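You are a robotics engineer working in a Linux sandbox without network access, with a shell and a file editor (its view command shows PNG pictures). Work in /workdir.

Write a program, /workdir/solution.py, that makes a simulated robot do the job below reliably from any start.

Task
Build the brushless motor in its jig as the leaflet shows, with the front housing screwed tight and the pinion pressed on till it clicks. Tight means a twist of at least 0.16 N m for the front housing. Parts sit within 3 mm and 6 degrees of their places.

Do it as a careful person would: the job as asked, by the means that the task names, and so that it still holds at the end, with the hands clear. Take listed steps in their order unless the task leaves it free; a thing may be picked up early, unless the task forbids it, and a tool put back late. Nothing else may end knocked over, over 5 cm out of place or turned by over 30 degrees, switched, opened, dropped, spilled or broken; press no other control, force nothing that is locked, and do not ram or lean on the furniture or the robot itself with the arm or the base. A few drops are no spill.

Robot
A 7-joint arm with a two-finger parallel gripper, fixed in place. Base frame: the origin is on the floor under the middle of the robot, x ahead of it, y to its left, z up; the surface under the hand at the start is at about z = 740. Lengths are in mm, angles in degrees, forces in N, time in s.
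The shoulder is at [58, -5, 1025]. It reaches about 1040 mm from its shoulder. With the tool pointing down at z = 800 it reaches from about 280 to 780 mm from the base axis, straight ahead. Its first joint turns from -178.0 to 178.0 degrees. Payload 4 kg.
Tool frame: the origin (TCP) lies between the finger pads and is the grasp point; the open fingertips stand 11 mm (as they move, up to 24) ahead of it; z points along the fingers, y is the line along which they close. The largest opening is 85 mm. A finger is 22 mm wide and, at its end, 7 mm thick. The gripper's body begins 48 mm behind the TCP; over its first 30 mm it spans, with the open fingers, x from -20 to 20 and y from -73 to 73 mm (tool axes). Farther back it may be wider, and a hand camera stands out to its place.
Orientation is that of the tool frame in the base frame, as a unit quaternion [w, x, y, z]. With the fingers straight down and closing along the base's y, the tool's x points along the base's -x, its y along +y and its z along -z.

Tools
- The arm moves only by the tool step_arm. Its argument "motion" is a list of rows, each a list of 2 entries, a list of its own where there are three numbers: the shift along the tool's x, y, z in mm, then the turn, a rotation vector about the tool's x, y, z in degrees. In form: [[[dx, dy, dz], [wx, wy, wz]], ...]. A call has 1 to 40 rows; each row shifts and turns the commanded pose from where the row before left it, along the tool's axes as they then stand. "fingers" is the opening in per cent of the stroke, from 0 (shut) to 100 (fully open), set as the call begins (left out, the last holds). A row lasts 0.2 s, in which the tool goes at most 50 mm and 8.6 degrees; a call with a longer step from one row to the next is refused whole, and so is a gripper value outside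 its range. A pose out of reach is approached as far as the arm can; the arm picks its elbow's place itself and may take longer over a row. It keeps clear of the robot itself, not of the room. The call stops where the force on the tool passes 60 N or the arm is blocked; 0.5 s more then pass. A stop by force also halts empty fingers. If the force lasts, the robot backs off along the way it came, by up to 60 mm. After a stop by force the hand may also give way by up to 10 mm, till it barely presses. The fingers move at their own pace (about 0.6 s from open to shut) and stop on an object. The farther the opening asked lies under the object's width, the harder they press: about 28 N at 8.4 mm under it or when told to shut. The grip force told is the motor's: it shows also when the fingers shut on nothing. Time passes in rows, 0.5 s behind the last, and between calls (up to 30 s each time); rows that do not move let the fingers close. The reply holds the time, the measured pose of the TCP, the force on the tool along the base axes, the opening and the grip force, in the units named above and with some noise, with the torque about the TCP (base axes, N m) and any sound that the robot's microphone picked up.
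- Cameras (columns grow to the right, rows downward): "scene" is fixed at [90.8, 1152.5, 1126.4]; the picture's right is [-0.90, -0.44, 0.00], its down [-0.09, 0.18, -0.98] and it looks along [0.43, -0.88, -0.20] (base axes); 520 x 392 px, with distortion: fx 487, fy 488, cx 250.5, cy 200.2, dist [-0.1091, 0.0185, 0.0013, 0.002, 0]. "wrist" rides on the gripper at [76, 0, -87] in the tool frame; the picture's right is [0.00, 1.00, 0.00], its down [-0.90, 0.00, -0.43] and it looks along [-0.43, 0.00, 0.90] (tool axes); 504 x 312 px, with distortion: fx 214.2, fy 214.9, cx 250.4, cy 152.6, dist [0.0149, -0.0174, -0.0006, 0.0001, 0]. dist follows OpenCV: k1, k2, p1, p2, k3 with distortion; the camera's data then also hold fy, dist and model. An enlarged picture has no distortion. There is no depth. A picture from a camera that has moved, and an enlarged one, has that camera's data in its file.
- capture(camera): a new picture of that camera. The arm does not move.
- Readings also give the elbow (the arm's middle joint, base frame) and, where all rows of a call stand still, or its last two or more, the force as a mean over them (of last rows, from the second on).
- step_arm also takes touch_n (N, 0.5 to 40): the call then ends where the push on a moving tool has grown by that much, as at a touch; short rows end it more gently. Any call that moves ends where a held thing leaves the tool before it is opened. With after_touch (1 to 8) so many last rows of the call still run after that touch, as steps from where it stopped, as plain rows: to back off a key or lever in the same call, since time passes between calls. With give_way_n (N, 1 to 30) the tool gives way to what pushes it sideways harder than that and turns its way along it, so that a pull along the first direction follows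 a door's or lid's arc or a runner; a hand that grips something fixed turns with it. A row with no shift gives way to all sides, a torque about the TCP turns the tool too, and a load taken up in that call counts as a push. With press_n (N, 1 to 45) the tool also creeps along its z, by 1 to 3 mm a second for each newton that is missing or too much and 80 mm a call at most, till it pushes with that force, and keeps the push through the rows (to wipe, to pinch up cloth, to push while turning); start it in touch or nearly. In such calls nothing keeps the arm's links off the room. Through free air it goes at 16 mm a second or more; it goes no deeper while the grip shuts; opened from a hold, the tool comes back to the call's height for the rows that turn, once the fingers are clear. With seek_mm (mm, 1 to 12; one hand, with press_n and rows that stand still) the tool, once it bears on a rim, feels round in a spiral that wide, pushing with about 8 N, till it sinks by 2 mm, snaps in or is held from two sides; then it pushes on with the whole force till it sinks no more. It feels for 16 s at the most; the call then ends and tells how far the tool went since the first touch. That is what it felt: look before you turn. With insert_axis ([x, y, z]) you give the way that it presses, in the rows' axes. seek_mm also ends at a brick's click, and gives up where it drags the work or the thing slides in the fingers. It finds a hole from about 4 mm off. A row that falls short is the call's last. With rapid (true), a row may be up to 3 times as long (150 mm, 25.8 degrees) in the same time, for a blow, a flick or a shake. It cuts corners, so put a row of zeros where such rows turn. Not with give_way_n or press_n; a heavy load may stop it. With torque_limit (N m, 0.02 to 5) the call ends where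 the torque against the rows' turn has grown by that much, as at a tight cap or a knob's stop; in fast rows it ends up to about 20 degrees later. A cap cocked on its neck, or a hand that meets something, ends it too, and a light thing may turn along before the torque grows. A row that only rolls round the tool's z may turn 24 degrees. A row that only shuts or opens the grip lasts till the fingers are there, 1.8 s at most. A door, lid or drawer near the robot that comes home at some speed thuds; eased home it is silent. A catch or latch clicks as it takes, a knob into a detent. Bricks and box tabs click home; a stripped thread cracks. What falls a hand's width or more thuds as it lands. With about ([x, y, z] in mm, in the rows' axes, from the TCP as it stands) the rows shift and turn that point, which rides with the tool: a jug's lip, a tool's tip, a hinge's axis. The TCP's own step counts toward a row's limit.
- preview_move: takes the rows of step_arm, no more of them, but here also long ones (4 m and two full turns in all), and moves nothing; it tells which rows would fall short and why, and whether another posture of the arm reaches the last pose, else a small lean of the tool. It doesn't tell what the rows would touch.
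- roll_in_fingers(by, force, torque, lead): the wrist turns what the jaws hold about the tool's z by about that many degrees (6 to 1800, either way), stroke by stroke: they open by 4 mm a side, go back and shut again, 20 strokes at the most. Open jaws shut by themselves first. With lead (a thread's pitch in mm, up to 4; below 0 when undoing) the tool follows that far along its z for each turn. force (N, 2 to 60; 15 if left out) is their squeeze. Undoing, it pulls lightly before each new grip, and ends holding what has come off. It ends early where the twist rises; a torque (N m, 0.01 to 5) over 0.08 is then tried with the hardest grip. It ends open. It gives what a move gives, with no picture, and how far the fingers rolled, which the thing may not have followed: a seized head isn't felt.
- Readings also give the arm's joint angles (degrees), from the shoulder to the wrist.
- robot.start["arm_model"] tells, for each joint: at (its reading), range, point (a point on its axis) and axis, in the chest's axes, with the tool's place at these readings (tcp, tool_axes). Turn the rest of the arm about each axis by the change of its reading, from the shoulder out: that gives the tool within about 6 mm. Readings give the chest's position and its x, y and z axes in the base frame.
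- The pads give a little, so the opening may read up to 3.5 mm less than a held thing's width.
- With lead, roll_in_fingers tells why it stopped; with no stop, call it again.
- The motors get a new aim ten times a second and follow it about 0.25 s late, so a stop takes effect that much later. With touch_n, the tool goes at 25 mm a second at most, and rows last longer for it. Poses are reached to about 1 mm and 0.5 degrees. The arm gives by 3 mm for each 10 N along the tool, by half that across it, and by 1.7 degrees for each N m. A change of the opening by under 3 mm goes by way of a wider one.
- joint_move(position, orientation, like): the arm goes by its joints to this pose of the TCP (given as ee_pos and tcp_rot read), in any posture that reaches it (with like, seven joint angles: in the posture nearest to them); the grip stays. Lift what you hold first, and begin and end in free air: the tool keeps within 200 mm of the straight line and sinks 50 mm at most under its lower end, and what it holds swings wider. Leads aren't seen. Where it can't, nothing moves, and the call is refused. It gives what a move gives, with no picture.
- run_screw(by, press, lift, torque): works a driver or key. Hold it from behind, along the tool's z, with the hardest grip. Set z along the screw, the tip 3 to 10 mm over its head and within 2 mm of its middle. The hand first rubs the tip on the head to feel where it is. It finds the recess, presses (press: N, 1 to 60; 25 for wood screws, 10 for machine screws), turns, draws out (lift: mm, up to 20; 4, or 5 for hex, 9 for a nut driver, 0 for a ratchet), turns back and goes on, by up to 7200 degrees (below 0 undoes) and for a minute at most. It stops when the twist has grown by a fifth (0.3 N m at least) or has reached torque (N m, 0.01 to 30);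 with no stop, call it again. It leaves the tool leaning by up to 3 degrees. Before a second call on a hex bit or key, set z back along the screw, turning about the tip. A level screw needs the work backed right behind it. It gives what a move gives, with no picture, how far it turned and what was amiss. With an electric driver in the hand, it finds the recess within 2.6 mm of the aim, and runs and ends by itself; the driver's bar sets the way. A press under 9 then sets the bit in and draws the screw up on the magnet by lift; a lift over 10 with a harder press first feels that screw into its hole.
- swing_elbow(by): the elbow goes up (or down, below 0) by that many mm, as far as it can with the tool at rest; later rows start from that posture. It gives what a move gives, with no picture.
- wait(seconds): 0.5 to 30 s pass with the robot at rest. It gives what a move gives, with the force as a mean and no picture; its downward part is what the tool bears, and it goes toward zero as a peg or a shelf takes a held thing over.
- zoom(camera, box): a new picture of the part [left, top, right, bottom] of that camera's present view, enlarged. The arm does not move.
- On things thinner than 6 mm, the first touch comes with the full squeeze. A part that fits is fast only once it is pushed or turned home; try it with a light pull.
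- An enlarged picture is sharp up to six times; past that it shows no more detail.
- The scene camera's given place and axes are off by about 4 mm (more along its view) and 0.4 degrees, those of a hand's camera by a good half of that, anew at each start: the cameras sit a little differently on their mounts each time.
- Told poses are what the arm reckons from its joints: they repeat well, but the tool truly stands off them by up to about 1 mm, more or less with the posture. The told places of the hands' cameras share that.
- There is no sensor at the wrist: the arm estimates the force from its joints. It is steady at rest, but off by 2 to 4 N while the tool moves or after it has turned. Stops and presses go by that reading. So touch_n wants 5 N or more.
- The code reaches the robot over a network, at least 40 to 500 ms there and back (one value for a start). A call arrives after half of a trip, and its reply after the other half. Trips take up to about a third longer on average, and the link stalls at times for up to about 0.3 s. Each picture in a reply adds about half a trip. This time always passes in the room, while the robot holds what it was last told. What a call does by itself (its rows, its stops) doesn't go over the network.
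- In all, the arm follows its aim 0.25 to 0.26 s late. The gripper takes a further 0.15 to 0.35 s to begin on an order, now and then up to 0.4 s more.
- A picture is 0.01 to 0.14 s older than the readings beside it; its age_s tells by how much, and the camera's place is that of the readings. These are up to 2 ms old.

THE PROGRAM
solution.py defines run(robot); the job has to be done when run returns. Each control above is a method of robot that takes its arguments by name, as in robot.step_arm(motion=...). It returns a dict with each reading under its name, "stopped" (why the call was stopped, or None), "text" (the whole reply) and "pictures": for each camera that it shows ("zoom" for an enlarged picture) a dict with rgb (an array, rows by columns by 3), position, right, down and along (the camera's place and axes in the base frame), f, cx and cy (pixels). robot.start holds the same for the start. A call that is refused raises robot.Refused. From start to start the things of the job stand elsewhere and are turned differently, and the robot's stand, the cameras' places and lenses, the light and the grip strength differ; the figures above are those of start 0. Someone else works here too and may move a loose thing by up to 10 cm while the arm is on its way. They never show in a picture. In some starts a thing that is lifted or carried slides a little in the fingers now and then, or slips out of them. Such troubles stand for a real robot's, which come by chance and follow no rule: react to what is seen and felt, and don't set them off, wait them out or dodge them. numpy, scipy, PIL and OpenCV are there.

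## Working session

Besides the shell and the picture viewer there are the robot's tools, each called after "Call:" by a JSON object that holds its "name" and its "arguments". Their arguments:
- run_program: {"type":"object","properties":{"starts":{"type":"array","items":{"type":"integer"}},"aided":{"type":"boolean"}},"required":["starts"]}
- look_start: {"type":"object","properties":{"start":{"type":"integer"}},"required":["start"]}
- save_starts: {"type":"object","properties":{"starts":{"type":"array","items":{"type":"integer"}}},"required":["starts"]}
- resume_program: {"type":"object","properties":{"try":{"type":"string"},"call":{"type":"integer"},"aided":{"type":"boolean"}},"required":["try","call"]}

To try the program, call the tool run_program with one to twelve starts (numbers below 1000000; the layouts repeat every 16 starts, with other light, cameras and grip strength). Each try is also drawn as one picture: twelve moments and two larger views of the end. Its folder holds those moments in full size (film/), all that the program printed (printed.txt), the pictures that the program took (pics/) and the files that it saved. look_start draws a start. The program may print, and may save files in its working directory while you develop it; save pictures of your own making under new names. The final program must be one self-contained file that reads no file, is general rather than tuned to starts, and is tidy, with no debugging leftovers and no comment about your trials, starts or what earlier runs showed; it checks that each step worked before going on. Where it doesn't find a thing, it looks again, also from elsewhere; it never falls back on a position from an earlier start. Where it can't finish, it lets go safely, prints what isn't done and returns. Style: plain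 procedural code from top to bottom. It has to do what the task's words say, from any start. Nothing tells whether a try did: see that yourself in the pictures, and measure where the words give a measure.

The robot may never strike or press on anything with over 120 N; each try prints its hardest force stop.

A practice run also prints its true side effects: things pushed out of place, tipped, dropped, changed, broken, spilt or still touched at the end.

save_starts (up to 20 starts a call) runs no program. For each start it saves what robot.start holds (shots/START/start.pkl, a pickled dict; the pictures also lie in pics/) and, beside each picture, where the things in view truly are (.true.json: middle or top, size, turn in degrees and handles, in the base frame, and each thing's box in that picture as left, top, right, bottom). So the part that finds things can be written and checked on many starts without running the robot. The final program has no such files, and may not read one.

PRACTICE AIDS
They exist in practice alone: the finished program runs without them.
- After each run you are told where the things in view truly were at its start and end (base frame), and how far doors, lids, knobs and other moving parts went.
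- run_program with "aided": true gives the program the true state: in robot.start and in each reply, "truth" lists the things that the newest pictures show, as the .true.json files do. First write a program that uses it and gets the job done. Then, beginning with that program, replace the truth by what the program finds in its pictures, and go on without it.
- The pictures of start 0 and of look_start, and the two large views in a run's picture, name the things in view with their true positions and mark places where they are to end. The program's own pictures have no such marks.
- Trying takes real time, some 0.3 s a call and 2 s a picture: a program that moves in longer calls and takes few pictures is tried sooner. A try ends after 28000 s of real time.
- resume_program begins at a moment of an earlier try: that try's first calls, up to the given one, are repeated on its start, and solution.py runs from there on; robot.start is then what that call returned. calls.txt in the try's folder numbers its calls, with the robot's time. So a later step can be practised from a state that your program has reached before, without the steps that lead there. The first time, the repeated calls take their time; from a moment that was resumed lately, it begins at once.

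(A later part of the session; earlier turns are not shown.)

View /workdir/pics/a.png

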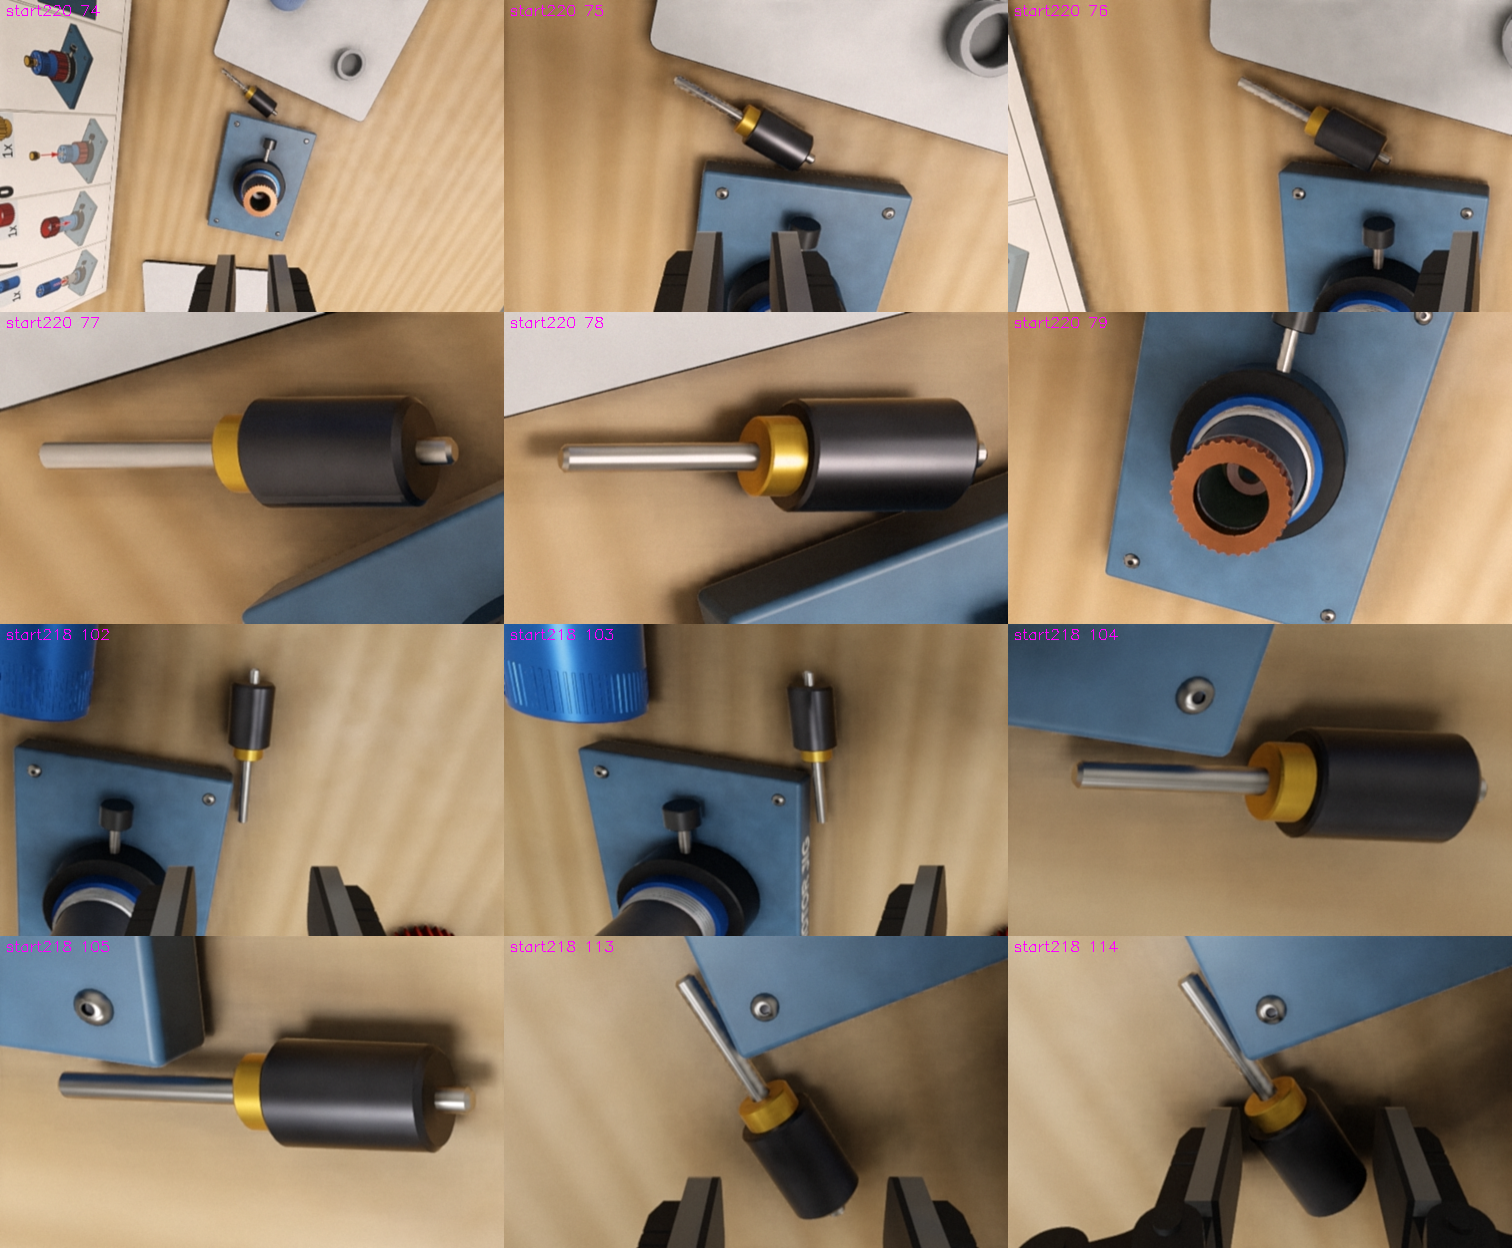

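```bash
cd /workdir && wc -l src/*.py && cat build.sh && cat src/a_head.py src/b_motion.py
```

```text
    9 src/a_head.py
  177 src/b_motion.py
  130 src/c_shapes.py
  186 src/d_vision.py
   62 src/dev.py
  220 src/e_find.py
  301 src/f_plan.py
  598 src/g_job.py
   55 src/stress.py
 1738 total
#!/bin/bash
cd /workdir; cat src/a_head.py src/b_motion.py src/c_shapes.py src/d_vision.py src/e_find.py src/f_plan.py src/g_job.py > solution.py
[ "$1" = final ] || cat src/dev.py $1 >> solution.py
python -c "import ast;ast.parse(open('solution.py').read())" && wc -l solution.py
"""Builds the brushless motor in its jig, in the order of the leaflet."""
import copy
import itertools
from types import SimpleNamespace

import cv2
import numpy as np
from scipy.spatial.transform import Rotation

UP = np.array([0.0, 0.0, 1.0])
DOWN = np.diag([-1.0, 1.0, -1.0])
STILL = [[0, 0, 0], [0, 0, 0]]
UPPER_ARM, FOREARM, HAND = 420.8, 314.4, 309.5
TABLE = 740.0

S = SimpleNamespace()


    """A step went wrong in a way that a new look and a new try may mend."""


class Stuck(Exception):
    """The job can't be carried on."""


# ---------------------------------------------------------------- geometry

def unit(v):
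    return np.asarray(v, float) / max(np.linalg.norm(v), 1e-9)


def turn(axis, degrees):
    return Rotation.from_rotvec(unit(axis) * np.radians(degrees)).as_matrix()


def turn_onto(a, b):
    """The shortest rotation that takes direction a to direction b."""
    axis = np.cross(a, b)
    if np.linalg.norm(axis) < 1e-9:
        axis = np.cross(a, [0.6, 0.8, 0.01])
    return turn(axis, angle(a, b))


def angle(a, b):
    return np.degrees(np.arctan2(np.linalg.norm(np.cross(a, b)), np.dot(a, b)))


def heading(degrees):
    return np.array([np.cos(np.radians(degrees)), np.sin(np.radians(degrees)), 0.0])


def bearing(v):
    return np.degrees(np.arctan2(v[1], v[0]))


def wrap(degrees):
    return (degrees + 180.0) % 360.0 - 180.0


def at_height(p, z):
    return np.array([p[0], p[1], z], float)


def flat_distance(a, b):
    return float(np.hypot(a[0] - b[0], a[1] - b[1]))


# ---------------------------------------------------------------- the arm

def posture(p, R):
    """Joint angles for a tool pose with the elbow up, or None if it is out of easy reach."""
    wrist = p - HAND * R[:, 2] - S.shoulder
    span = np.linalg.norm(wrist)
    if not 260 < span < UPPER_ARM + FOREARM - 9 or np.hypot(*wrist[:2]) < 120:
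        return None
    j1 = bearing(wrist)
    j4 = np.arccos((span ** 2 - UPPER_ARM ** 2 - FOREARM ** 2) / (2 * UPPER_ARM * FOREARM))
    j2 = np.arccos(wrist[2] / span) - np.arctan2(FOREARM * np.sin(j4), UPPER_ARM + FOREARM * np.cos(j4))
    W = (turn(UP, j1) @ turn([0, 1, 0], np.degrees(j2 + j4))).T @ R
    j5, j6 = -bearing(W[:, 2]), angle(W[:, 2], UP)
    j7 = wrap(180 - bearing([-W[2, 0], W[2, 1]]))
    return np.array([j1, np.degrees(j2), 0.0, np.degrees(j4), j5, j6, j7])


def reachable(p, R):
    q = posture(p, R)
    return q is not None and abs(q[4]) < 100 and 10 < q[5] < 111 and abs(q[6]) < 166


def tool_pose(place, roll):
    """Fingers straight down over a place, with the last joint at the angle roll."""
    return turn(UP, bearing(place - S.shoulder) + roll - 180) @ DOWN


def note(reply, free=False):
    """Takes in a reply; keeps an estimate of the commanded pose, from which the next rows count."""
    S.reply = reply
    w, x, y, z = reply["tcp_rot"]
    S.p, S.R = np.array(reply["ee_pos"], float), Rotation.from_quat([x, y, z, w]).as_matrix()
    S.width = reply["grip_width"]
    S.sounds += " ".join(line for line in reply["text"].splitlines() if line.startswith("heard"))
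    if free and not reply["stopped"] and np.linalg.norm(S.p - S.aim_p) < 2.5:
        S.aim_p = S.aim_p + 0.25 * (S.p - S.aim_p)
        S.aim_R = S.aim_R @ Rotation.from_rotvec(0.25 * Rotation.from_matrix(S.aim_R.T @ S.R).as_rotvec()).as_matrix()
    else:
        S.aim_p, S.aim_R = S.p.copy(), S.R.copy()
    return reply


def lean_and_yaw(p, R):
    """Splits an orientation into a lean and a yaw that is unwound as the last joint is."""
    lean = turn_onto(-UP, R[:, 2])
    yaw, out = bearing((lean.T @ R @ DOWN)[:, 0]), bearing(p - S.shoulder)
    q = posture(within_reach(p, R), R)
    near = out - 180 + (wrap(yaw - out + 180) if q is None else q[6])
    return Rotation.from_matrix(lean).as_rotvec(degrees=True), near + wrap(yaw - near)


def within_reach(p, R):
    """The place p, drawn toward the shoulder as far as the arm's length needs."""
    wrist = p - HAND * R[:, 2] - S.shoulder
    over = np.hypot(*wrist[:2]) - np.sqrt(max((UPPER_ARM + FOREARM - 12) ** 2 - wrist[2] ** 2, 0))
    return p - max(over, 0) * heading(bearing(wrist))


def between(start, end, step, lean_step, yaw_step):
    """Poses on a straight line that keep the last joint off its stop."""
    (lean0, yaw0), (lean1, yaw1) = lean_and_yaw(*start), lean_and_yaw(*end)
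    if abs(wrap(yaw1 - yaw0)) < 10:
        yaw1 = yaw0 + wrap(yaw1 - yaw0)
    n = np.ceil(max(1, np.linalg.norm(end[0] - start[0]) / step, np.linalg.norm(lean1 - lean0) / lean_step,
                    abs(yaw1 - yaw0) / yaw_step))
    return [(start[0] + t * (end[0] - start[0]),
             Rotation.from_rotvec(lean0 + t * (lean1 - lean0), degrees=True).as_matrix()
             @ turn(UP, yaw0 + t * (yaw1 - yaw0)) @ DOWN) for t in np.arange(1, n + 1) / n]


def move(p, R=None, step=25.0, **options):
    """Moves the tool on a straight line; returns False if it was stopped on the way."""
    p, R = np.array(p, float), S.aim_R if R is None else R
    poses = between((S.aim_p, S.aim_R), (p, R), step, min(5, step), min(6, 2 * step))
    for first in range(0, len(poses), 40):
        rows = []
        for p1, R1 in poses[first:first + 40]:
            shift = S.aim_R.T @ (p1 - S.aim_p)
            twist = Rotation.from_matrix(S.aim_R.T @ R1).as_rotvec(degrees=True)
            rows.append([shift.tolist(), twist.tolist()])
            S.aim_p, S.aim_R = p1, R1
        stopped = note(S.robot.step_arm(motion=rows, **options), free=True)["stopped"]
        if stopped and S.held is None and "left the tool" in stopped:
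            return move(p, R, step, **options)
        if stopped:
            return False
    return np.linalg.norm(S.p - p) < 4


def jump(p, R):
    """Goes to a pose by the joints, with the elbow up; returns False if it didn't get there."""
    q = posture(p, R)
    if q is None:
        return move(p, R)
    try:
        S.aim_p, S.aim_R = p, R
        quaternion = np.roll(Rotation.from_matrix(R).as_quat(), 1)
        note(S.robot.joint_move(position=p.tolist(), orientation=quaternion.tolist(), like=q.tolist()), free=True)
    except S.robot.Refused:
        S.aim_p, S.aim_R = S.p, S.R
        return move(p, R)
    return not S.reply["stopped"] and np.linalg.norm(S.p - p) < 4


def settle(p, R=None):
    """Goes to a pose close by and takes out what the joints' friction leaves over."""
    R = S.aim_R if R is None else R
    move(p, R, step=6)
    for _ in range(4):
        if flat_distance(S.p, p) < 0.3 or S.reply["stopped"]:
            break
        move(S.aim_p + 0.7 * at_height(p - S.p, 0), R)


def set_fingers(width):
    note(S.robot.step_arm(motion=[STILL] * 3, fingers=float(np.clip(width / 0.85, 0, 100))), free=True)
```

```bash
cd /workdir && cat src/c_shapes.py src/d_vision.py
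```

```text
# ---------------------------------------------------------------- shapes

def make_shape(rings, teeth=None, holes=None):
    """A turned part as a stack of rings (inner radius, outer radius, bottom, top, colour).

    teeth are (rings, count, root radius, width at the root, width at the tip), holes (count, circle, radius).
    The marks are points on the edges with their tangents: "fine" for a near look, "rough" for a blurred one.
    """
    def circle(centre, r):
        return [(centre + r * heading(a), heading(a + 90)) for a in np.linspace(0, 360, int(8 + 2.6 * r), endpoint=False)]

    rims, height, period = set(), max(ring[3] for ring in rings), 0
    for k, (inner, outer, bottom, top, _) in enumerate(rings):
        rims |= {(r, z) for r in (inner, 0 if teeth and k in teeth[0] else outer) if r for z in (bottom, top)}
    fine = [mark for r, z in sorted(rims) for mark in circle(z * UP, r)]
    rough = list(fine)
    if holes:
        period = 360 / holes[0]
        fine += [mark for a in np.arange(0, 360, period) for mark in circle(holes[1] * heading(a) + height * UP, holes[2])]
    if teeth:
        toothed, count, root, root_width, tip_width = teeth
        period, tip = 360 / count, rings[toothed[0]][1]
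        blades = tip - root > 5
        for z in (rings[toothed[0]][2], rings[toothed[-1]][3]):
            rough += [] if blades else circle(z * UP, (tip + root) / 2)
            for a in np.arange(0, 360, period):
                out, side = heading(a), heading(a + 90)
                marks = [(tip * out, side), (root * heading(a + period / 2), heading(a + period / 2 + 90))]
                for sign, t in itertools.product((-0.5, 0.5), (0.25, 0.5, 0.75) if blades else (0.5,)):
                    foot, end = root * out + sign * root_width * side, tip * out + sign * tip_width * side
                    marks.append((foot + t * (end - foot), unit(end - foot)))
                marks = [(point + z * UP, tangent) for point, tangent in marks]
                fine += marks
                rough += marks if blades else []
    return SimpleNamespace(rings=np.array([ring[:4] for ring in rings], float), colours=[ring[4] for ring in rings],
                           fine=np.array(fine), rough=np.array(rough), period=period, height=height,
                           radius=max(ring[1] for ring in rings))


SHAPES = {
    "jig": make_shape([(22.5, 30, 19, 36.5, "black"), (18, 22.5, 34, 44, "blue"), (18, 20, 44, 50.1, "steel"),
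                       (0, 18, 19, 34, "blue")]),
    "sensor disc": make_shape([(2.8, 17.4, 0, 3.4, "green"), (4, 8, 3.4, 15.7, "steel")]),
    "stator": make_shape([(10.9, 17.4, 0, 6, "copper"), (10.9, 17.4, 6, 38, "steel"), (10.9, 17.4, 38, 44, "copper")],
                         teeth=((0, 2), 36, 16.4, 1.9, 1)),
    "rotor": make_shape([(0, 2.5, 0, 6, "steel"), (0, 9.7, 6, 34, "black"), (0, 7, 34, 39.6, "brass"),
                         (0, 2.5, 39.6, 73.3, "steel")]),
    "cooling fan": make_shape([(2.9, 15, 0, 1.2, "white"), (2.9, 15, 1.2, 9, "white")], teeth=((1,), 12, 7, 1.3, 1.3)),
    "front housing": make_shape([(20.5, 22.5, 0, 55, "blue"), (7.5, 21.6, 53, 56, "blue"), (3, 7.5, 53, 56, "steel")],
                                holes=(6, 14, 3)),
    "heat sink": make_shape([(22.85, 29, 0, 26, "red")], teeth=((0,), 30, 24.9, 3, 1.1)),
    "pinion": make_shape([(2.6, 7.7, 0, 6, "brass"), (0, 10, 6, 16, "brass")], teeth=((1,), 18, 8.1, 1.8, 0.8)),
    "cup": make_shape([(10.7, 14.7, 0, 15, "steel")]),
    "peg": make_shape([(0, 7.5, 0, 8.5, "steel"), (0, 2.5, 8.5, 17, "steel")]),
}


def body(name, p, R=None):
    """A part with the middle of its underside at p and its axis along the z of R."""
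    return SimpleNamespace(name=name, shape=SHAPES[name], p=np.array(p, float), R=np.eye(3) if R is None else R, score=0.0)


def middle(part):
    return part.p + part.R[:, 2] * part.shape.height / 2


def moved(part, shift, rotation=None):
    """The part shifted, and turned about its middle."""
    R = part.R if rotation is None else rotation @ part.R
    return body(part.name, middle(part) + shift - R[:, 2] * part.shape.height / 2, R)


def end_for_end(part):
    return moved(part, 0, turn(part.R[:, 0], 180))


def is_lying(part):
    return abs(part.R[2, 2]) < 0.7


def underside(part):
    """The height of a part's lowest point."""
    a = part.R[2, 2]
    return part.p[2] + min(a * z - r * np.sqrt(max(0, 1 - a * a)) for _, r, *ends in part.shape.rings for z in ends)


def surface(part):
    """Points a few millimetres apart on the outside of a part."""
    points = []
    for inner, outer, bottom, top in part.shape.rings:
        a = np.linspace(0, 2 * np.pi, int(4 + 1.3 * outer), endpoint=False)
        circle = np.stack([np.cos(a), np.sin(a), 0 * a], 1)
        points += [outer * circle + z * UP for z in np.linspace(bottom, top, int((top - bottom) / 6) + 2)]
        points += [r * circle + z * UP for r in np.arange(inner, outer - 3, 7) for z in (bottom, top)]
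    return np.concatenate(points) @ part.R.T + part.p


def tip_reach(width):
    """How far the fingertips stand ahead of the TCP."""
    return np.sqrt(57.15 ** 2 - (width / 2 - 6.2) ** 2) - 33.15


def finger_boxes(width):
    """Both fingers as boxes (low corner, high corner) in the tool frame."""
    tip, y = tip_reach(width), width / 2
    right = np.array([[[-11, y, tip - 38], [11, y + 7.5, tip]], [[-12, y + 7, tip - 45], [12, y + 16, tip - 8]],
                      [[-16, y + 10, -70], [16, y + 36, tip - 34]], [[-18, y + 20, -80], [18, 73, -46]]])
    left = right * [1, -1, 1]
    left[:, :, 1] = left[:, ::-1, 1].copy()
    return np.concatenate([right, left])


def ring_hits(part, eye, targets):
    """Where each ray from the eye first meets each ring, as a share of the way to its target."""
    o, d = (eye - part.p) @ part.R, (targets - eye) @ part.R
    inner, outer, bottom, top = part.shape.rings.T[:, :, None]
    a, b, c = d[:, 0] ** 2 + d[:, 1] ** 2 + 1e-9, d[:, :2] @ o[:2], o[:2] @ o[:2]
    with np.errstate(all="ignore"):
        caps = np.array([(bottom - o[2]) / d[:, 2], (top - o[2]) / d[:, 2]])
        wall, bore = np.sqrt(b * b - a * (c - outer ** 2)), np.sqrt(b * b - a * (c - inner ** 2))
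        enter, leave = np.maximum(caps.min(0), (-b - wall) / a), np.minimum(caps.max(0), (wall - b) / a)
        enter = np.where(np.abs(a * enter + b) < bore, (bore - b) / a, enter)
        return np.where((enter < leave) & (enter > 0), enter, np.inf)


def hidden_by_fingers(view, targets):
    o, d = (view.eye - view.tool_p) @ view.tool_R, (targets - view.eye) @ view.tool_R + 1e-9
    faces = ((finger_boxes(view.width) + [[-0.8], [0.8]])[:, :, None, :] - o) / d
    enter, leave = faces.min(1).max(2), faces.max(1).min(2)
    return ((enter < leave) & (enter > 0) & (enter < 0.995)).any(0)
# ---------------------------------------------------------------- pictures

def make_view(picture, tool_p, tool_R, width, scale=1.0):
    rgb = picture["rgb"]
    if scale < 1:
        rgb = cv2.resize(rgb, None, fx=scale, fy=scale, interpolation=cv2.INTER_AREA)
    smooth = cv2.GaussianBlur(rgb.astype(np.float32), (0, 0), 0.9)
    view = SimpleNamespace(
        picture=picture, rgb=rgb, size=np.array(rgb.shape[1::-1]), f=picture["f"] * scale,
        centre=(np.array([picture["cx"], picture["cy"]]) + 0.5) * scale - 0.5,
        told_eye=np.array(picture["position"], float),
        told_axes=Rotation.from_matrix(np.array([picture[k] for k in ("right", "down", "along")]).T).as_matrix(),
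        tool_p=tool_p, tool_R=tool_R, width=width, layers=None, slack=0.3,
        slope_u=cv2.Sobel(smooth, -1, 1, 0, scale=0.125), slope_v=cv2.Sobel(smooth, -1, 0, 1, scale=0.125))
    mount(view, S.mount)
    return view


def mount(view, correction):
    """Places the camera of a view with a correction (shift and turn in the tool frame) to its told mount."""
    view.eye = view.told_eye + view.tool_R @ correction[:3]
    view.axes = Rotation.from_rotvec(view.tool_R @ correction[3:], degrees=True).as_matrix() @ view.told_axes


def project(view, points):
    q = (points - view.eye) @ view.axes
    return view.centre + view.f * q[..., :2] / np.maximum(q[..., 2:], 1.0)


def on_plane(view, pixels, z):
    rays = np.concatenate([(pixels - view.centre) / view.f, np.ones_like(pixels[..., :1])], -1) @ view.axes.T
    return view.eye + rays * (z - view.eye[2]) / np.minimum(rays[..., 2:], -0.05)


def pixel_size(view, point):
    return max((point - view.eye) @ view.axes[:, 2], 1.0) / view.f


def in_sight(view, points):
    pixels = project(view, points)
    return ((pixels > 2) & (pixels < view.size - 3)).all(1) & ~hidden_by_fingers(view, points)


def sample(image, pixels):
    return cv2.remap(image, pixels.astype(np.float32), None, cv2.INTER_LINEAR, borderMode=cv2.BORDER_REPLICATE)


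def contour(part, view, others, fine):
    """The visible points on a part's rims and sides, their normals in the picture, and the share that is in sight."""
    shape = part.shape
    marks = shape.fine if fine else shape.rough
    points, tangents = [marks[:, 0]], [marks[:, 1]]
    eye = (view.eye - part.p) @ part.R
    for _, r, bottom, top in shape.rings:
        if np.hypot(*eye[:2]) > r + 2 and top - bottom > 3:
            heights = np.linspace(bottom, top, int((top - bottom) / 2) + 2)[1:-1, None] * UP
            for side in (-1, 1):
                points.append(heights + r * heading(bearing(eye) + side * np.degrees(np.arccos(r / np.hypot(*eye[:2])))))
                tangents.append(np.tile(UP, (len(heights), 1)))
    points, tangents = np.concatenate(points) @ part.R.T + part.p, np.concatenate(tangents) @ part.R.T
    for thing in (part, *others):
        seen = ring_hits(thing, view.eye, points).min(0) > 0.996
        points, tangents = points[seen], tangents[seen]
    pixels = project(view, points)
    along = project(view, points + 0.1 * tangents) - pixels
    normals = along[:, ::-1] * [1, -1] / (np.linalg.norm(along, axis=1, keepdims=True) + 1e-9)
    distinct = np.unique(np.rint(pixels / 2.5) @ [8, 80000] + direction(normals), return_index=True)[1]
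    seen = distinct[in_sight(view, points[distinct])]
    return points[seen], normals[seen], len(seen) / max(len(distinct), 1)


def direction(normals):
    return np.rint(np.arctan2(normals[:, 1], normals[:, 0]) * 8 / np.pi).astype(int) % 8


def edge_strength(slope_u, slope_v, nu, nv):
    """From 0 to 1: how clearly the colour changes along the normal (nu, nv) rather than across it."""
    across, along = slope_u * nu + slope_v * nv, slope_u * nv - slope_v * nu
    return np.maximum(np.sqrt((across ** 2).sum(-1)) - np.sqrt((along ** 2).sum(-1)), 0)


def nearest_edges(view, points, normals, reach):
    """For each contour point, the edge within reach (pixels) along its normal: its pixel and how clear it is."""
    steps = np.arange(-int(reach) - 2, int(reach) + 3)
    start = project(view, points)
    pixels = start[:, None] + steps[:, None] * normals[:, None]
    g = edge_strength(sample(view.slope_u, pixels), sample(view.slope_v, pixels), *normals.T[:, :, None, None])
    before, here, after = g[:, :-2], g[:, 1:-1], g[:, 2:]
    offset = steps[1:-1] + np.clip(0.5 * (after - before) / np.maximum(2 * here - before - after, 1e-3), -0.5, 0.5)
    clear = (here >= before) * (here >= after) * here ** 2 / (here ** 2 + 16) * np.exp(-2 * (offset / reach) ** 2)
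    best = np.arange(len(points)), clear.argmax(1)
    return start + offset[best][:, None] * normals, clear[best]


def match_edges(part, views, others, reach):
    """Pairs the contour of a part with edges in each view; reach is in mm."""
    pairs = []
    for view in views:
        size = pixel_size(view, middle(part))
        points, normals, share = contour(part, view, others, size < 0.7)
        if len(points):
            pixels, clear = nearest_edges(view, points, normals, max(1.6, reach / size))
            pairs.append(SimpleNamespace(view=view, local=(points - part.p) @ part.R, normals=normals, pixels=pixels,
                                         clear=clear, share=share, spread=max(0.7, 0.25 * reach / size)))
    return pairs


def misfit(part, pairs):
    return np.concatenate([((project(pair.view, pair.local @ part.R.T + part.p) - pair.pixels) * pair.normals).sum(1)
                           / pair.spread for pair in pairs])


def agreement(part, views, others, reach=0.6):
    """From 0 to 1: how much of the contour lies on edges."""
    return sum(pair.clear.sum() / (len(pair.clear) + 8) * min(1, pair.share / 0.6)
               for pair in match_edges(part, views, others, reach)) / len(views)


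def solve(errors, weights, prior, spread):
    """Robust least squares for a small step; prior is where the step would go without any edges."""
    base = errors(np.zeros(len(prior)))
    J = np.array([errors(0.01 * e) - base for e in np.eye(len(prior))]).T / 0.01
    step = np.zeros(len(prior))
    for _ in range(5):
        w = 0.25 * weights / (1 + (base + J @ step) ** 2)
        step = np.linalg.solve(J.T @ (w[:, None] * J) + np.diag(spread ** -2.0), prior / spread ** 2 - J.T @ (w * base))
    return step


def best_spin(part, views, others):
    """Turns a part about its axis so that its teeth or holes match."""
    if not part.shape.period:
        return part
    spun = [moved(part, 0, turn(part.R[:, 2], a)) for a in np.arange(6) * part.shape.period / 6]
    return max(spun, key=lambda p: agreement(p, views[:1], others, 0.8))


def fit(part, views, others, spread, reaches=(2, 1.4, 1, 0.7, 0.7), axes=np.eye(3)):
    """Moves a part till its contour lies on the edges; spread says how far it may shift along the axes and tilt.

    Where there are several views, each may slip sideways by its slack, as the arm's poses are not quite true.
    """
    views, eyes = [copy.copy(view) for view in views], [view.eye for view in views]
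    slack = np.repeat([view.slack if len(views) > 1 else 0.01 for view in views], 2)
    spread = np.array([*spread, 20.0, *slack])
    gone = np.zeros(len(spread))

    def stepped(step):
        for view, eye, slip in zip(views, eyes, (gone + step)[6:].reshape(-1, 2)):
            view.eye = eye + view.axes[:, :2] @ slip
        return moved(part, axes @ step[:3], Rotation.from_rotvec(part.R @ step[3:6], degrees=True).as_matrix())

    for k, reach in enumerate(reaches):
        if k < 3:
            part = best_spin(part, views, others)
        pairs = match_edges(part, views, others, reach)
        if not pairs:
            break
        step = solve(lambda s: misfit(stepped(s), pairs), np.concatenate([pair.clear for pair in pairs]), -gone, spread)
        part, gone = stepped(step), gone + step
    part.score = agreement(part, views, others)
    return part


def calibrate(sights, views):
    """Fits the camera's mount together with the jig, from how each view alone places the jig."""
    rows = np.concatenate([np.hstack([np.eye(3)[:, :2], -view.tool_R]) for view in views])
    x = np.linalg.lstsq(rows, np.concatenate([sight.p - TABLE * UP for sight in sights]), rcond=None)[0]
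    jig, spread = body("jig", at_height(x, TABLE)), np.array([8, 8, 0.5, 2.5, 2.5, 2.5, 0.1, 0.1, 0.1])
    S.mount = S.mount + [*x[2:], 0, 0, 0]

    def errors(step):
        for view in views:
            mount(view, S.mount + step[3:])
        return misfit(moved(jig, step[:3]), pairs)

    for reach in (1, 0.7, 0.7):
        for view in views:
            mount(view, S.mount)
        pairs = match_edges(jig, views, (), reach)
        step = solve(errors, np.concatenate([pair.clear for pair in pairs]),
                     np.array([0, 0, TABLE - jig.p[2], *-S.mount]), spread)
        jig, S.mount = moved(jig, step[:3]), S.mount + step[3:]
    return jig
```

```bash
cd /workdir && cat src/e_find.py src/dev.py src/stress.py
```

```text
# ---------------------------------------------------------------- finding things in pictures

COLOURS = ["green", "red", "blue", "copper", "brass", "black", "white", "plate"]
KEY_COLOUR = {"build": "blue", "sensor disc": "green", "stator": "copper", "rotor": "brass", "cooling fan": "white",
              "front housing": "blue", "heat sink": "red", "pinion": "brass"}
PLATE, BOARD = np.array([50.0, 70.0, 19.0]), np.array([90.0, 90.0, 8.0])
GOOD_FIT, SURE_FIT = 0.38, 0.55


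def ramp(x, low, high):
    return np.clip((x - low) / (high - low), 0, 1)


def layers(view):
    """Maps from 0 to 255: edges in eight directions, then each of the COLOURS."""
    if view.layers is None:
        maps = []
        for a in np.arange(8, dtype=np.float32) * np.float32(np.pi / 8):
            g = edge_strength(view.slope_u, view.slope_v, np.cos(a), np.sin(a))
            maps.append(cv2.GaussianBlur(g * g / (g * g + 49), (0, 0), 0.7))
        hue, sat, val = cv2.split(cv2.cvtColor(view.rgb / np.float32(255), cv2.COLOR_RGB2HSV))
        hue = (hue + 30) % 360 - 30
        warmth = hue + 24 * sat
        maps += [ramp(abs(hue - 135), 50, 30) * ramp(sat, 0.15, 0.35),
                 ramp(abs(hue), 16, 10) * ramp(sat, 0.3, 0.5),
                 ramp(abs(hue - 208), 30, 20) * ramp(sat, 0.45, 0.65) * ramp(val, 0.15, 0.3),
                 ramp(warmth, 43, 39) * ramp(hue, 8, 14) * ramp(sat, 0.25, 0.45) * ramp(val, 0.15, 0.3),
                 ramp(warmth, 50, 56) * ramp(hue, 75, 62) * ramp(sat, 0.4, 0.55),
                 ramp(val, 0.6, 0.3),
                 ramp(sat, 0.3, 0.15) * ramp(val, 0.25, 0.45),
                 ramp(abs(hue - 205), 35, 25) * ramp(sat, 0.12, 0.22)]
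        view.layers = np.array([np.pad(np.rint(255 * layer), 1).astype(np.uint8) for layer in maps])
    return view.layers


def look_up(view, layer, pixels):
    u, v = np.moveaxis(np.clip(np.rint(pixels).astype(np.int32) + 1, 0, view.size + 1), -1, 0)
    return layers(view)[layer, v, u] / np.float32(255)


def blurred(view, point):
    """The view at about a millimetre to the pixel."""
    scale = pixel_size(view, point) / 0.9
    return view if scale > 0.85 else make_view(view.picture, view.tool_p, view.tool_R, view.width, scale)


def colour_match(part, view, others, offsets):
    """From 0 to 1, for each offset in the picture: how well the colours inside the outline fit the part."""
    reach = np.hypot(part.shape.radius, part.shape.height / 2)
    grid = np.mgrid[-1:1:23j, -1:1:23j].reshape(2, -1).T * reach
    targets = middle(part) + grid @ view.axes[:, :2].T
    hits = ring_hits(part, view.eye, targets)
    near = hits.min(0)
    seen = np.isfinite(near)
    for thing in others:
        seen &= ring_hits(thing, view.eye, targets).min(0) > near
    points = view.eye + (targets - view.eye)[seen] * near[seen, None]
    colours = np.array(part.shape.colours)[hits.argmin(0)[seen]]
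    shown = ~hidden_by_fingers(view, points)
    total, weight = np.zeros(len(offsets)), 1e-6
    for colour in set(colours[shown]) & set(COLOURS):
        pixels = project(view, points[shown & (colours == colour)])
        share = np.sqrt(len(pixels))
        pixels = pixels[::len(pixels) // 40 + 1]
        total += share * look_up(view, 8 + COLOURS.index(colour), pixels + offsets[:, None]).mean(1)
        weight += share
    return total / weight


def search(part, views, others, shifts):
    """The part at that one of the shifts where edges and colours fit best."""
    total = np.zeros(len(shifts))
    for view in views:
        points, normals, share = contour(part, view, others, False)
        if len(points) > 8:
            every = len(points) // 120 + 1
            offsets = project(view, middle(part) + shifts) - project(view, middle(part))
            edges = look_up(view, direction(normals[::every]), project(view, points[::every]) + offsets[:, None]).mean(1)
            total += min(1, share / 0.6) * edges * (0.25 + 0.75 * colour_match(part, view, others, offsets))
    best = moved(part, shifts[total.argmax()])
    best.score = total.max() / len(views)
    return best


def grid(*axes):
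    """All combinations of steps along the given (direction, steps) pairs."""
    return np.array([sum(c) for c in itertools.product(*[[np.multiply(d, s) for s in steps] for d, steps in axes])])


def resting_poses(name, place, care=0):
    """Ways in which a loose part may lie on a surface at a place; with more care, odder ways too."""
    tilts = [(0, 1)]
    if name != "build":
        tilts += [(180, 1), (128 if name == "sensor disc" else 90, 36 if name == "rotor" else 24 if care else 12)]
    tilts += [(17, 8), (163, 8)] * (care > 0) + [(tilt, 16) for tilt in (35, 54, 72, 90, 108, 126, 145)] * (care > 1)
    parts = [body(name, place, turn(heading(a), tilt)) for tilt, count in tilts for a in np.arange(0, 360, 360 / count)]
    return [moved(part, place - at_height(middle(part), underside(part))) for part in parts]


def slabs():
    """The jig's plate and the boards."""
    return [SimpleNamespace(p=S.things["jig"].p, R=S.jig_axes, size=PLATE), *S.boards]


def sunk(part):
    """How deep a part would reach into the table or a slab."""
    points = surface(part)
    return max(TABLE - underside(part), *((slab.size - abs((points - slab.p) @ slab.R)).min(1).max() for slab in slabs()))


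def recognise(poses, views, others, shifts, spread=(6, 6, 6, 12, 12), tries=4, resting=False):
    """The best fit to the views among the poses and shifts; its score says how good it is."""
    rough = [blurred(view, middle(poses[0])) for view in views]
    ranked = sorted((search(pose, rough, others, shifts) for pose in poses), key=lambda part: -part.score)
    fits = []
    for part in ranked[:tries]:
        sure = fits and max(done.score for done in fits) > SURE_FIT + 0.1
        if fits and part.score < (0.85 if sure else 0.6) * ranked[0].score or sure and len(fits) > 5:
            break
        part = fit(part, rough, others, spread, (3.5, 2.5, 1.8))
        if rough[0] is not views[0]:
            part = fit(part, views, others, spread)
        colour = np.mean([colour_match(part, view, others, np.zeros((1, 2)))[0] for view in rough])
        part.score *= 0.4 + 0.6 * ramp(colour, 0.05, 0.5)
        part.score *= ramp(sunk(part), 9, 2.5) if resting else 1
        fits.append(part)
    return max(fits, key=lambda part: part.score)


def colour_spots(name, view):
    """Places on the table where a view shows the telling colour of a part."""
    def mean_round(layer):
        return cv2.GaussianBlur(layers(view)[layer] / np.float32(255), (0, 0), sigma)

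    sigma = SHAPES[name].radius / 1.6 / pixel_size(view, at_height(view.tool_p, TABLE))
    cue = mean_round(8 + COLOURS.index(KEY_COLOUR[name]))
    if name == "cooling fan":
        cue = 3 * cue * np.min([mean_round(edges) for edges in range(8)], 0)
    peaks = np.argwhere((cue == cv2.dilate(cue, np.ones((25, 25)))) & (cue > 0.04))
    peaks = peaks[np.argsort(-cue[tuple(peaks.T)])]
    return on_plane(view, peaks[:, ::-1] - 1.0, TABLE + 0.7 * SHAPES[name].height)


def sightings(name, view, others, allowed):
    """What in a view from afar may be this part, with a score for each."""
    steps = np.arange(-26, 27, 2.0)
    shifts = grid(([1, 0, 0], steps), ([0, 1, 0], steps), (UP, [0 if name == "build" else 6]))
    spots = [spot for spot in colour_spots(name, view) if allowed(view, spot)][:4]
    return [recognise(resting_poses(name, at_height(spot, TABLE)), [view], others, shifts, (4, 4, 4, 8, 8), 2)
            for spot in spots]


def colour_at(views, colour, points):
    """How much of a colour the views show at each of the points; nan where none shows it."""
    total, count = np.zeros(len(points)), np.zeros(len(points))
    for view in views:
        seen = in_sight(view, points)
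        total += seen * look_up(view, 8 + COLOURS.index(colour), project(view, points))
        count += seen
    return total / np.where(count, count, np.nan)


def contrast(views, colour, inside, outside):
    return np.nansum(colour_at(views, colour, inside) - colour_at(views, colour, outside)) / len(inside)


def plate_axes(jig, views):
    """The axes of the jig's plate: x across it and away from the robot, y along it."""
    t = np.linspace(-1, 1, 21)
    border = np.concatenate([np.stack([*pair, 0 * t], 1) for s in (-1, 1) for pair in ((t, s + 0 * t), (s + 0 * t, t))])
    out = bearing(jig.p - S.shoulder)

    def fits(R):
        inside, outside = ((border * (PLATE + rim) + PLATE[2] * UP) @ R.T + jig.p for rim in (-3, 5))
        return contrast(views, "plate", inside, outside)

    return max((turn(UP, out + a) for a in np.arange(-90, 90, 1.5)), key=fits)


def cells(x, y, step):
    """A level grid of points round the origin."""
    return np.mgrid[-x:x + 1:step, -y:y + 1:step, :1].transpose(1, 2, 3, 0)[:, :, 0]


def find_board(near, axes, views):
    """The board that lies within 90 mm of a place and roughly along the axes."""
    def outline(yaw):
        beyond = abs(cells(140, 140, 2) @ turn(UP, yaw)).max(2) - BOARD[0]
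        return 1.0 * (abs(beyond + 3) < 3) - 0.94 * (abs(beyond - 3) < 3)

    places, inner, yaws = cells(220, 220, 2) @ axes.T + near, np.s_[66:-66, 66:-66], np.arange(-44, 45, 2)
    white = np.nan_to_num(colour_at(views, "white", places.reshape(-1, 3) + BOARD[2] * UP)).reshape(places.shape[:2])
    fits = np.array([cv2.filter2D(white, -1, outline(yaw))[inner].copy() for yaw in yaws])
    k, i, j = np.unravel_index(fits.argmax(), fits.shape)
    return SimpleNamespace(p=places[inner][i, j], R=axes @ turn(UP, yaws[k]), size=BOARD)


def find_holders(boards, views):
    """The rotor's cup, which stands toward a corner of one board, and the fan's peg a quarter turn from it."""
    found = []
    for board, quarter in itertools.product(boards, range(4)):
        R = board.R @ turn(UP, 90 * quarter)
        cup, peg = body("cup", board.p + R @ [-45, 45, BOARD[2]]), body("peg", board.p + R @ [-50, -40, BOARD[2]])
        nearest = sorted(views, key=lambda view: (-in_sight(view, surface(cup)).mean(), flat_distance(view.eye, cup.p)))[:2]
        cup = search(cup, nearest, (), cells(6, 6, 1.5).reshape(-1, 3))
        found.append([fit(cup, nearest, (), (3, 3, 0.1, 0.01, 0.01), (2, 1.4, 1)), peg])
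    holders = max(found, key=lambda pair: pair[0].score)
    return holders if holders[0].score > GOOD_FIT - 0.05 else []


def leaflet_foot(jig, axes, views):
    """A point on the line where the leaflet meets the table behind the jig, and the leaflet's axes."""
    def fits(foot):
        line = foot[0] + np.linspace(-170, 170, 60)[:, None] * foot[1][:, 1]
        return contrast(views, "white", line + 4 * foot[1] @ [0.47, 0, 0.88], line - 4 * foot[1][:, 0])

    return max(((jig.p + d * axes[:, 0], turn(UP, a) @ axes) for d in np.arange(120, 230, 3.0)
                for a in np.arange(-10, 11, 2.0)), key=fits)




# ======== development only
import pickle, time, traceback, functools
_L = open('dev.txt', 'w')
_V = []
_P = open('log.pkl', 'wb')
_T = {}
def dl(*a):
    print('%6.1f' % S.reply['time_s'], *a, file=_L, flush=True)
def _fmt(x):
    if isinstance(x, SimpleNamespace) and hasattr(x, 'shape'):
        t = _T.get(x.name)
        e = '' if t is None or not hasattr(x, 'score') or abs(x.p[2]) < 300 else ' err%s t%d y%d' % ((middle(x) - t['centre'] - (x.name == 'jig') * 0).round(1).tolist(), t.get('tilt', 0), t.get('yaw', 0))
        return '<%s %s tilt %.1f b%.0f s %.2f%s>' % (x.name, middle(x).round(1).tolist(), angle(x.R[:, 2], UP), bearing(x.R[:, 2]), x.score, e)
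    if isinstance(x, SimpleNamespace) and hasattr(x, 'opening'):
        return '<grip w %d slant %.0f roll %.0f open %d cost %.0f>' % (x.width, angle(x.R[:, 2], -UP), posture(x.p, x.R)[6], x.opening, x.cost)
    if isinstance(x, SimpleNamespace): return '<>'
    if isinstance(x, np.ndarray): return str(x.round(1).tolist()) if x.size <= 6 else '[..]'
    if isinstance(x, (list, tuple)): return '[' + ','.join(_fmt(y) for y in x[:3]) + ']'
    if isinstance(x, (float, np.floating)): return '%.2f' % x
    return str(x)
def _wrap(name, args=True):
    f = globals()[name]
    @functools.wraps(f)
    def g(*a, **k):
        t = time.process_time()
        try:
            r = f(*a, **k)
        except Exception as e:
            dl(name, 'RAISED', repr(e)); raise
        dl(name, _fmt(a[0]) if args and a else '', '->', _fmt(r), '(%.1fs)' % (time.process_time() - t) if time.process_time() - t > 1.5 else '', ('held ' + _fmt(S.held) + ' world ' + _fmt(from_tool(S.held, S.p, S.R))) if S.held is not None and name in ('see_hold', 'pick') else '')
        return r
    globals()[name] = g
for _n in ['inspect', 'inspect_on_jig', 'plan_grasp', 'find_again', 'see_hold', 'look_at_build', 'lower_to', 'feel_for_hole', 'set_down', 'twist_check', 'push_home', 'screw_tight', 'screw', 'candidates', 'find_jig', 'find_holders', 'check_jig', 'aim_over_jig']:
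    _wrap(_n)
for _n in ['pick', 'insert', 'calibrate', 'leaflet_foot']:
    _wrap(_n, False)
class _Robot:
    def __init__(s, r): s.r = r; s.start = r.start; s.Refused = r.Refused; s.n = 0
    def __getattr__(s, name):
        def call(**k):
            s.n += 1
            r = getattr(s.r, name)(**k)
            for t in r.get('truth') or []: _T[{'motor jig': 'jig', 'brass pinion': 'pinion'}.get(t['name'], t['name'])] = t
            extra = [l for l in r['text'].split('\n') if l.split(':')[0] not in ('time_s', 'ee_pos', 'tcp_rot', 'contact_force', 'moment', 'grip_width', 'finger_force', 'joint angles', 'elbow', "joints allow a turn about the tool's z of", 'chest position', 'chest axes', 'mean force')]
            if name == 'zoom':
                _V.append(0); pickle.dump(dict(n=s.n, pic=r['pictures']['zoom'], p=S.p, R=S.R, width=S.width, truth=r.get('truth'), mount=S.mount.copy(), held=S.held and (S.held.name, S.held.p, S.held.R), things={k: (v.p.copy(), v.R.copy()) for k, v in S.things.items()}, done=list(S.done)), _P)
                dl('   #%d zoom %d' % (s.n, len(_V) - 1))
            elif extra or 'touch_n' in k or 'press_n' in k or 'fingers' in k or 'torque_limit' in k:
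                dl('   #%d' % s.n, name, {a: b for a, b in k.items() if a not in ('motion', 'like', 'orientation')}, r['ee_pos'], 'F', r['contact_force'], 'Mz', r['moment'][2], 'w', r['grip_width'], r['finger_force'], 'q', np.round(r['joint angles']).astype(int).tolist(), *extra)
            return r
        return call
_run = run
def run(robot):
    try:
        _run(_Robot(robot))
    except Exception:
        print(traceback.format_exc()[-900:])
    finally:
        dl('mount', S.mount.round(2))
        _P.close()


# ======== development only: drops each part on purpose to try the recovery
_rng = np.random.default_rng()
_dropped = {}
_TILT = 35
class _Skip(Exception): pass
_aim, _install = aim_over_jig, install
def aim_over_jig():
    name = S.held.name
    cost, p, R = placing_in_jig(S.held, S.width)
    if cost == np.inf or not goes_straight_in(S.held, 8):
        return None
    if name in _dropped:
        if getattr(S, 'aborted', False):
            set_down(); raise _Skip()
        return _aim()
    _dropped[name] = 1
    goal = within_reach(p + (top_of_build() + 14 - (p + R @ S.held.p)[2]) * UP, R)
    over = _rng.random() < 0.22
    t = 1 if over else _rng.uniform(0.15, 1)
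    start = S.aim_p.copy()
    q = start + t * (goal - start) + at_height(_rng.normal(0, 1.0, 3), 0)
    way = unit(goal - start) * (not over)
    q = q - 25 * way
    points = obstacles(name)
    Q = R if t > 0.5 else S.aim_R
    if _rng.random() < 0.5 and not over:
        Q2 = turn(heading(_rng.uniform(0, 360)), _rng.uniform(0.5, 1) * _TILT) @ Q
        Q = Q2 if reachable(q + 20 * UP, Q2) else Q
    while not over and min(clearance(q + d * way, Q, S.width, points, TABLE + 12, S.held) for d in (0, 25, 50)) < 8:
        q = q + 5 * UP
    travel(within_reach(q, Q), Q)
    if over:
        settle(q - 8 * UP)
    note(S.robot.step_arm(motion=[[(S.aim_R.T @ way * 16).tolist(), [0, 0, 0]]] * 3, fingers=float(min(100, (S.width + 8) / 0.85))))
    dl('DROP', name, 't %.2f' % t, 'height %.0f' % (underside(from_tool(S.held, S.p, S.R)) - TABLE))
    move(within_reach(S.p + 50 * UP, S.R), step=10)
    set_fingers(0)
    check_hold()
def install(name):
    try:
        return _install(name)
    except Stuck as e:
        print('STUCK', e); dl('STUCK', e)
    S.aborted = True
    for other in list(STEPS)[list(STEPS).index(name) + 1:]:
        try:
            if S.held is not None: set_down()
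            _install(other)
        except _Skip:
            print('recovered', other)
        except (Stuck, Again) as e:
            print('STUCK', e); dl('STUCK', e)
    raise Stuck('aborted')
```

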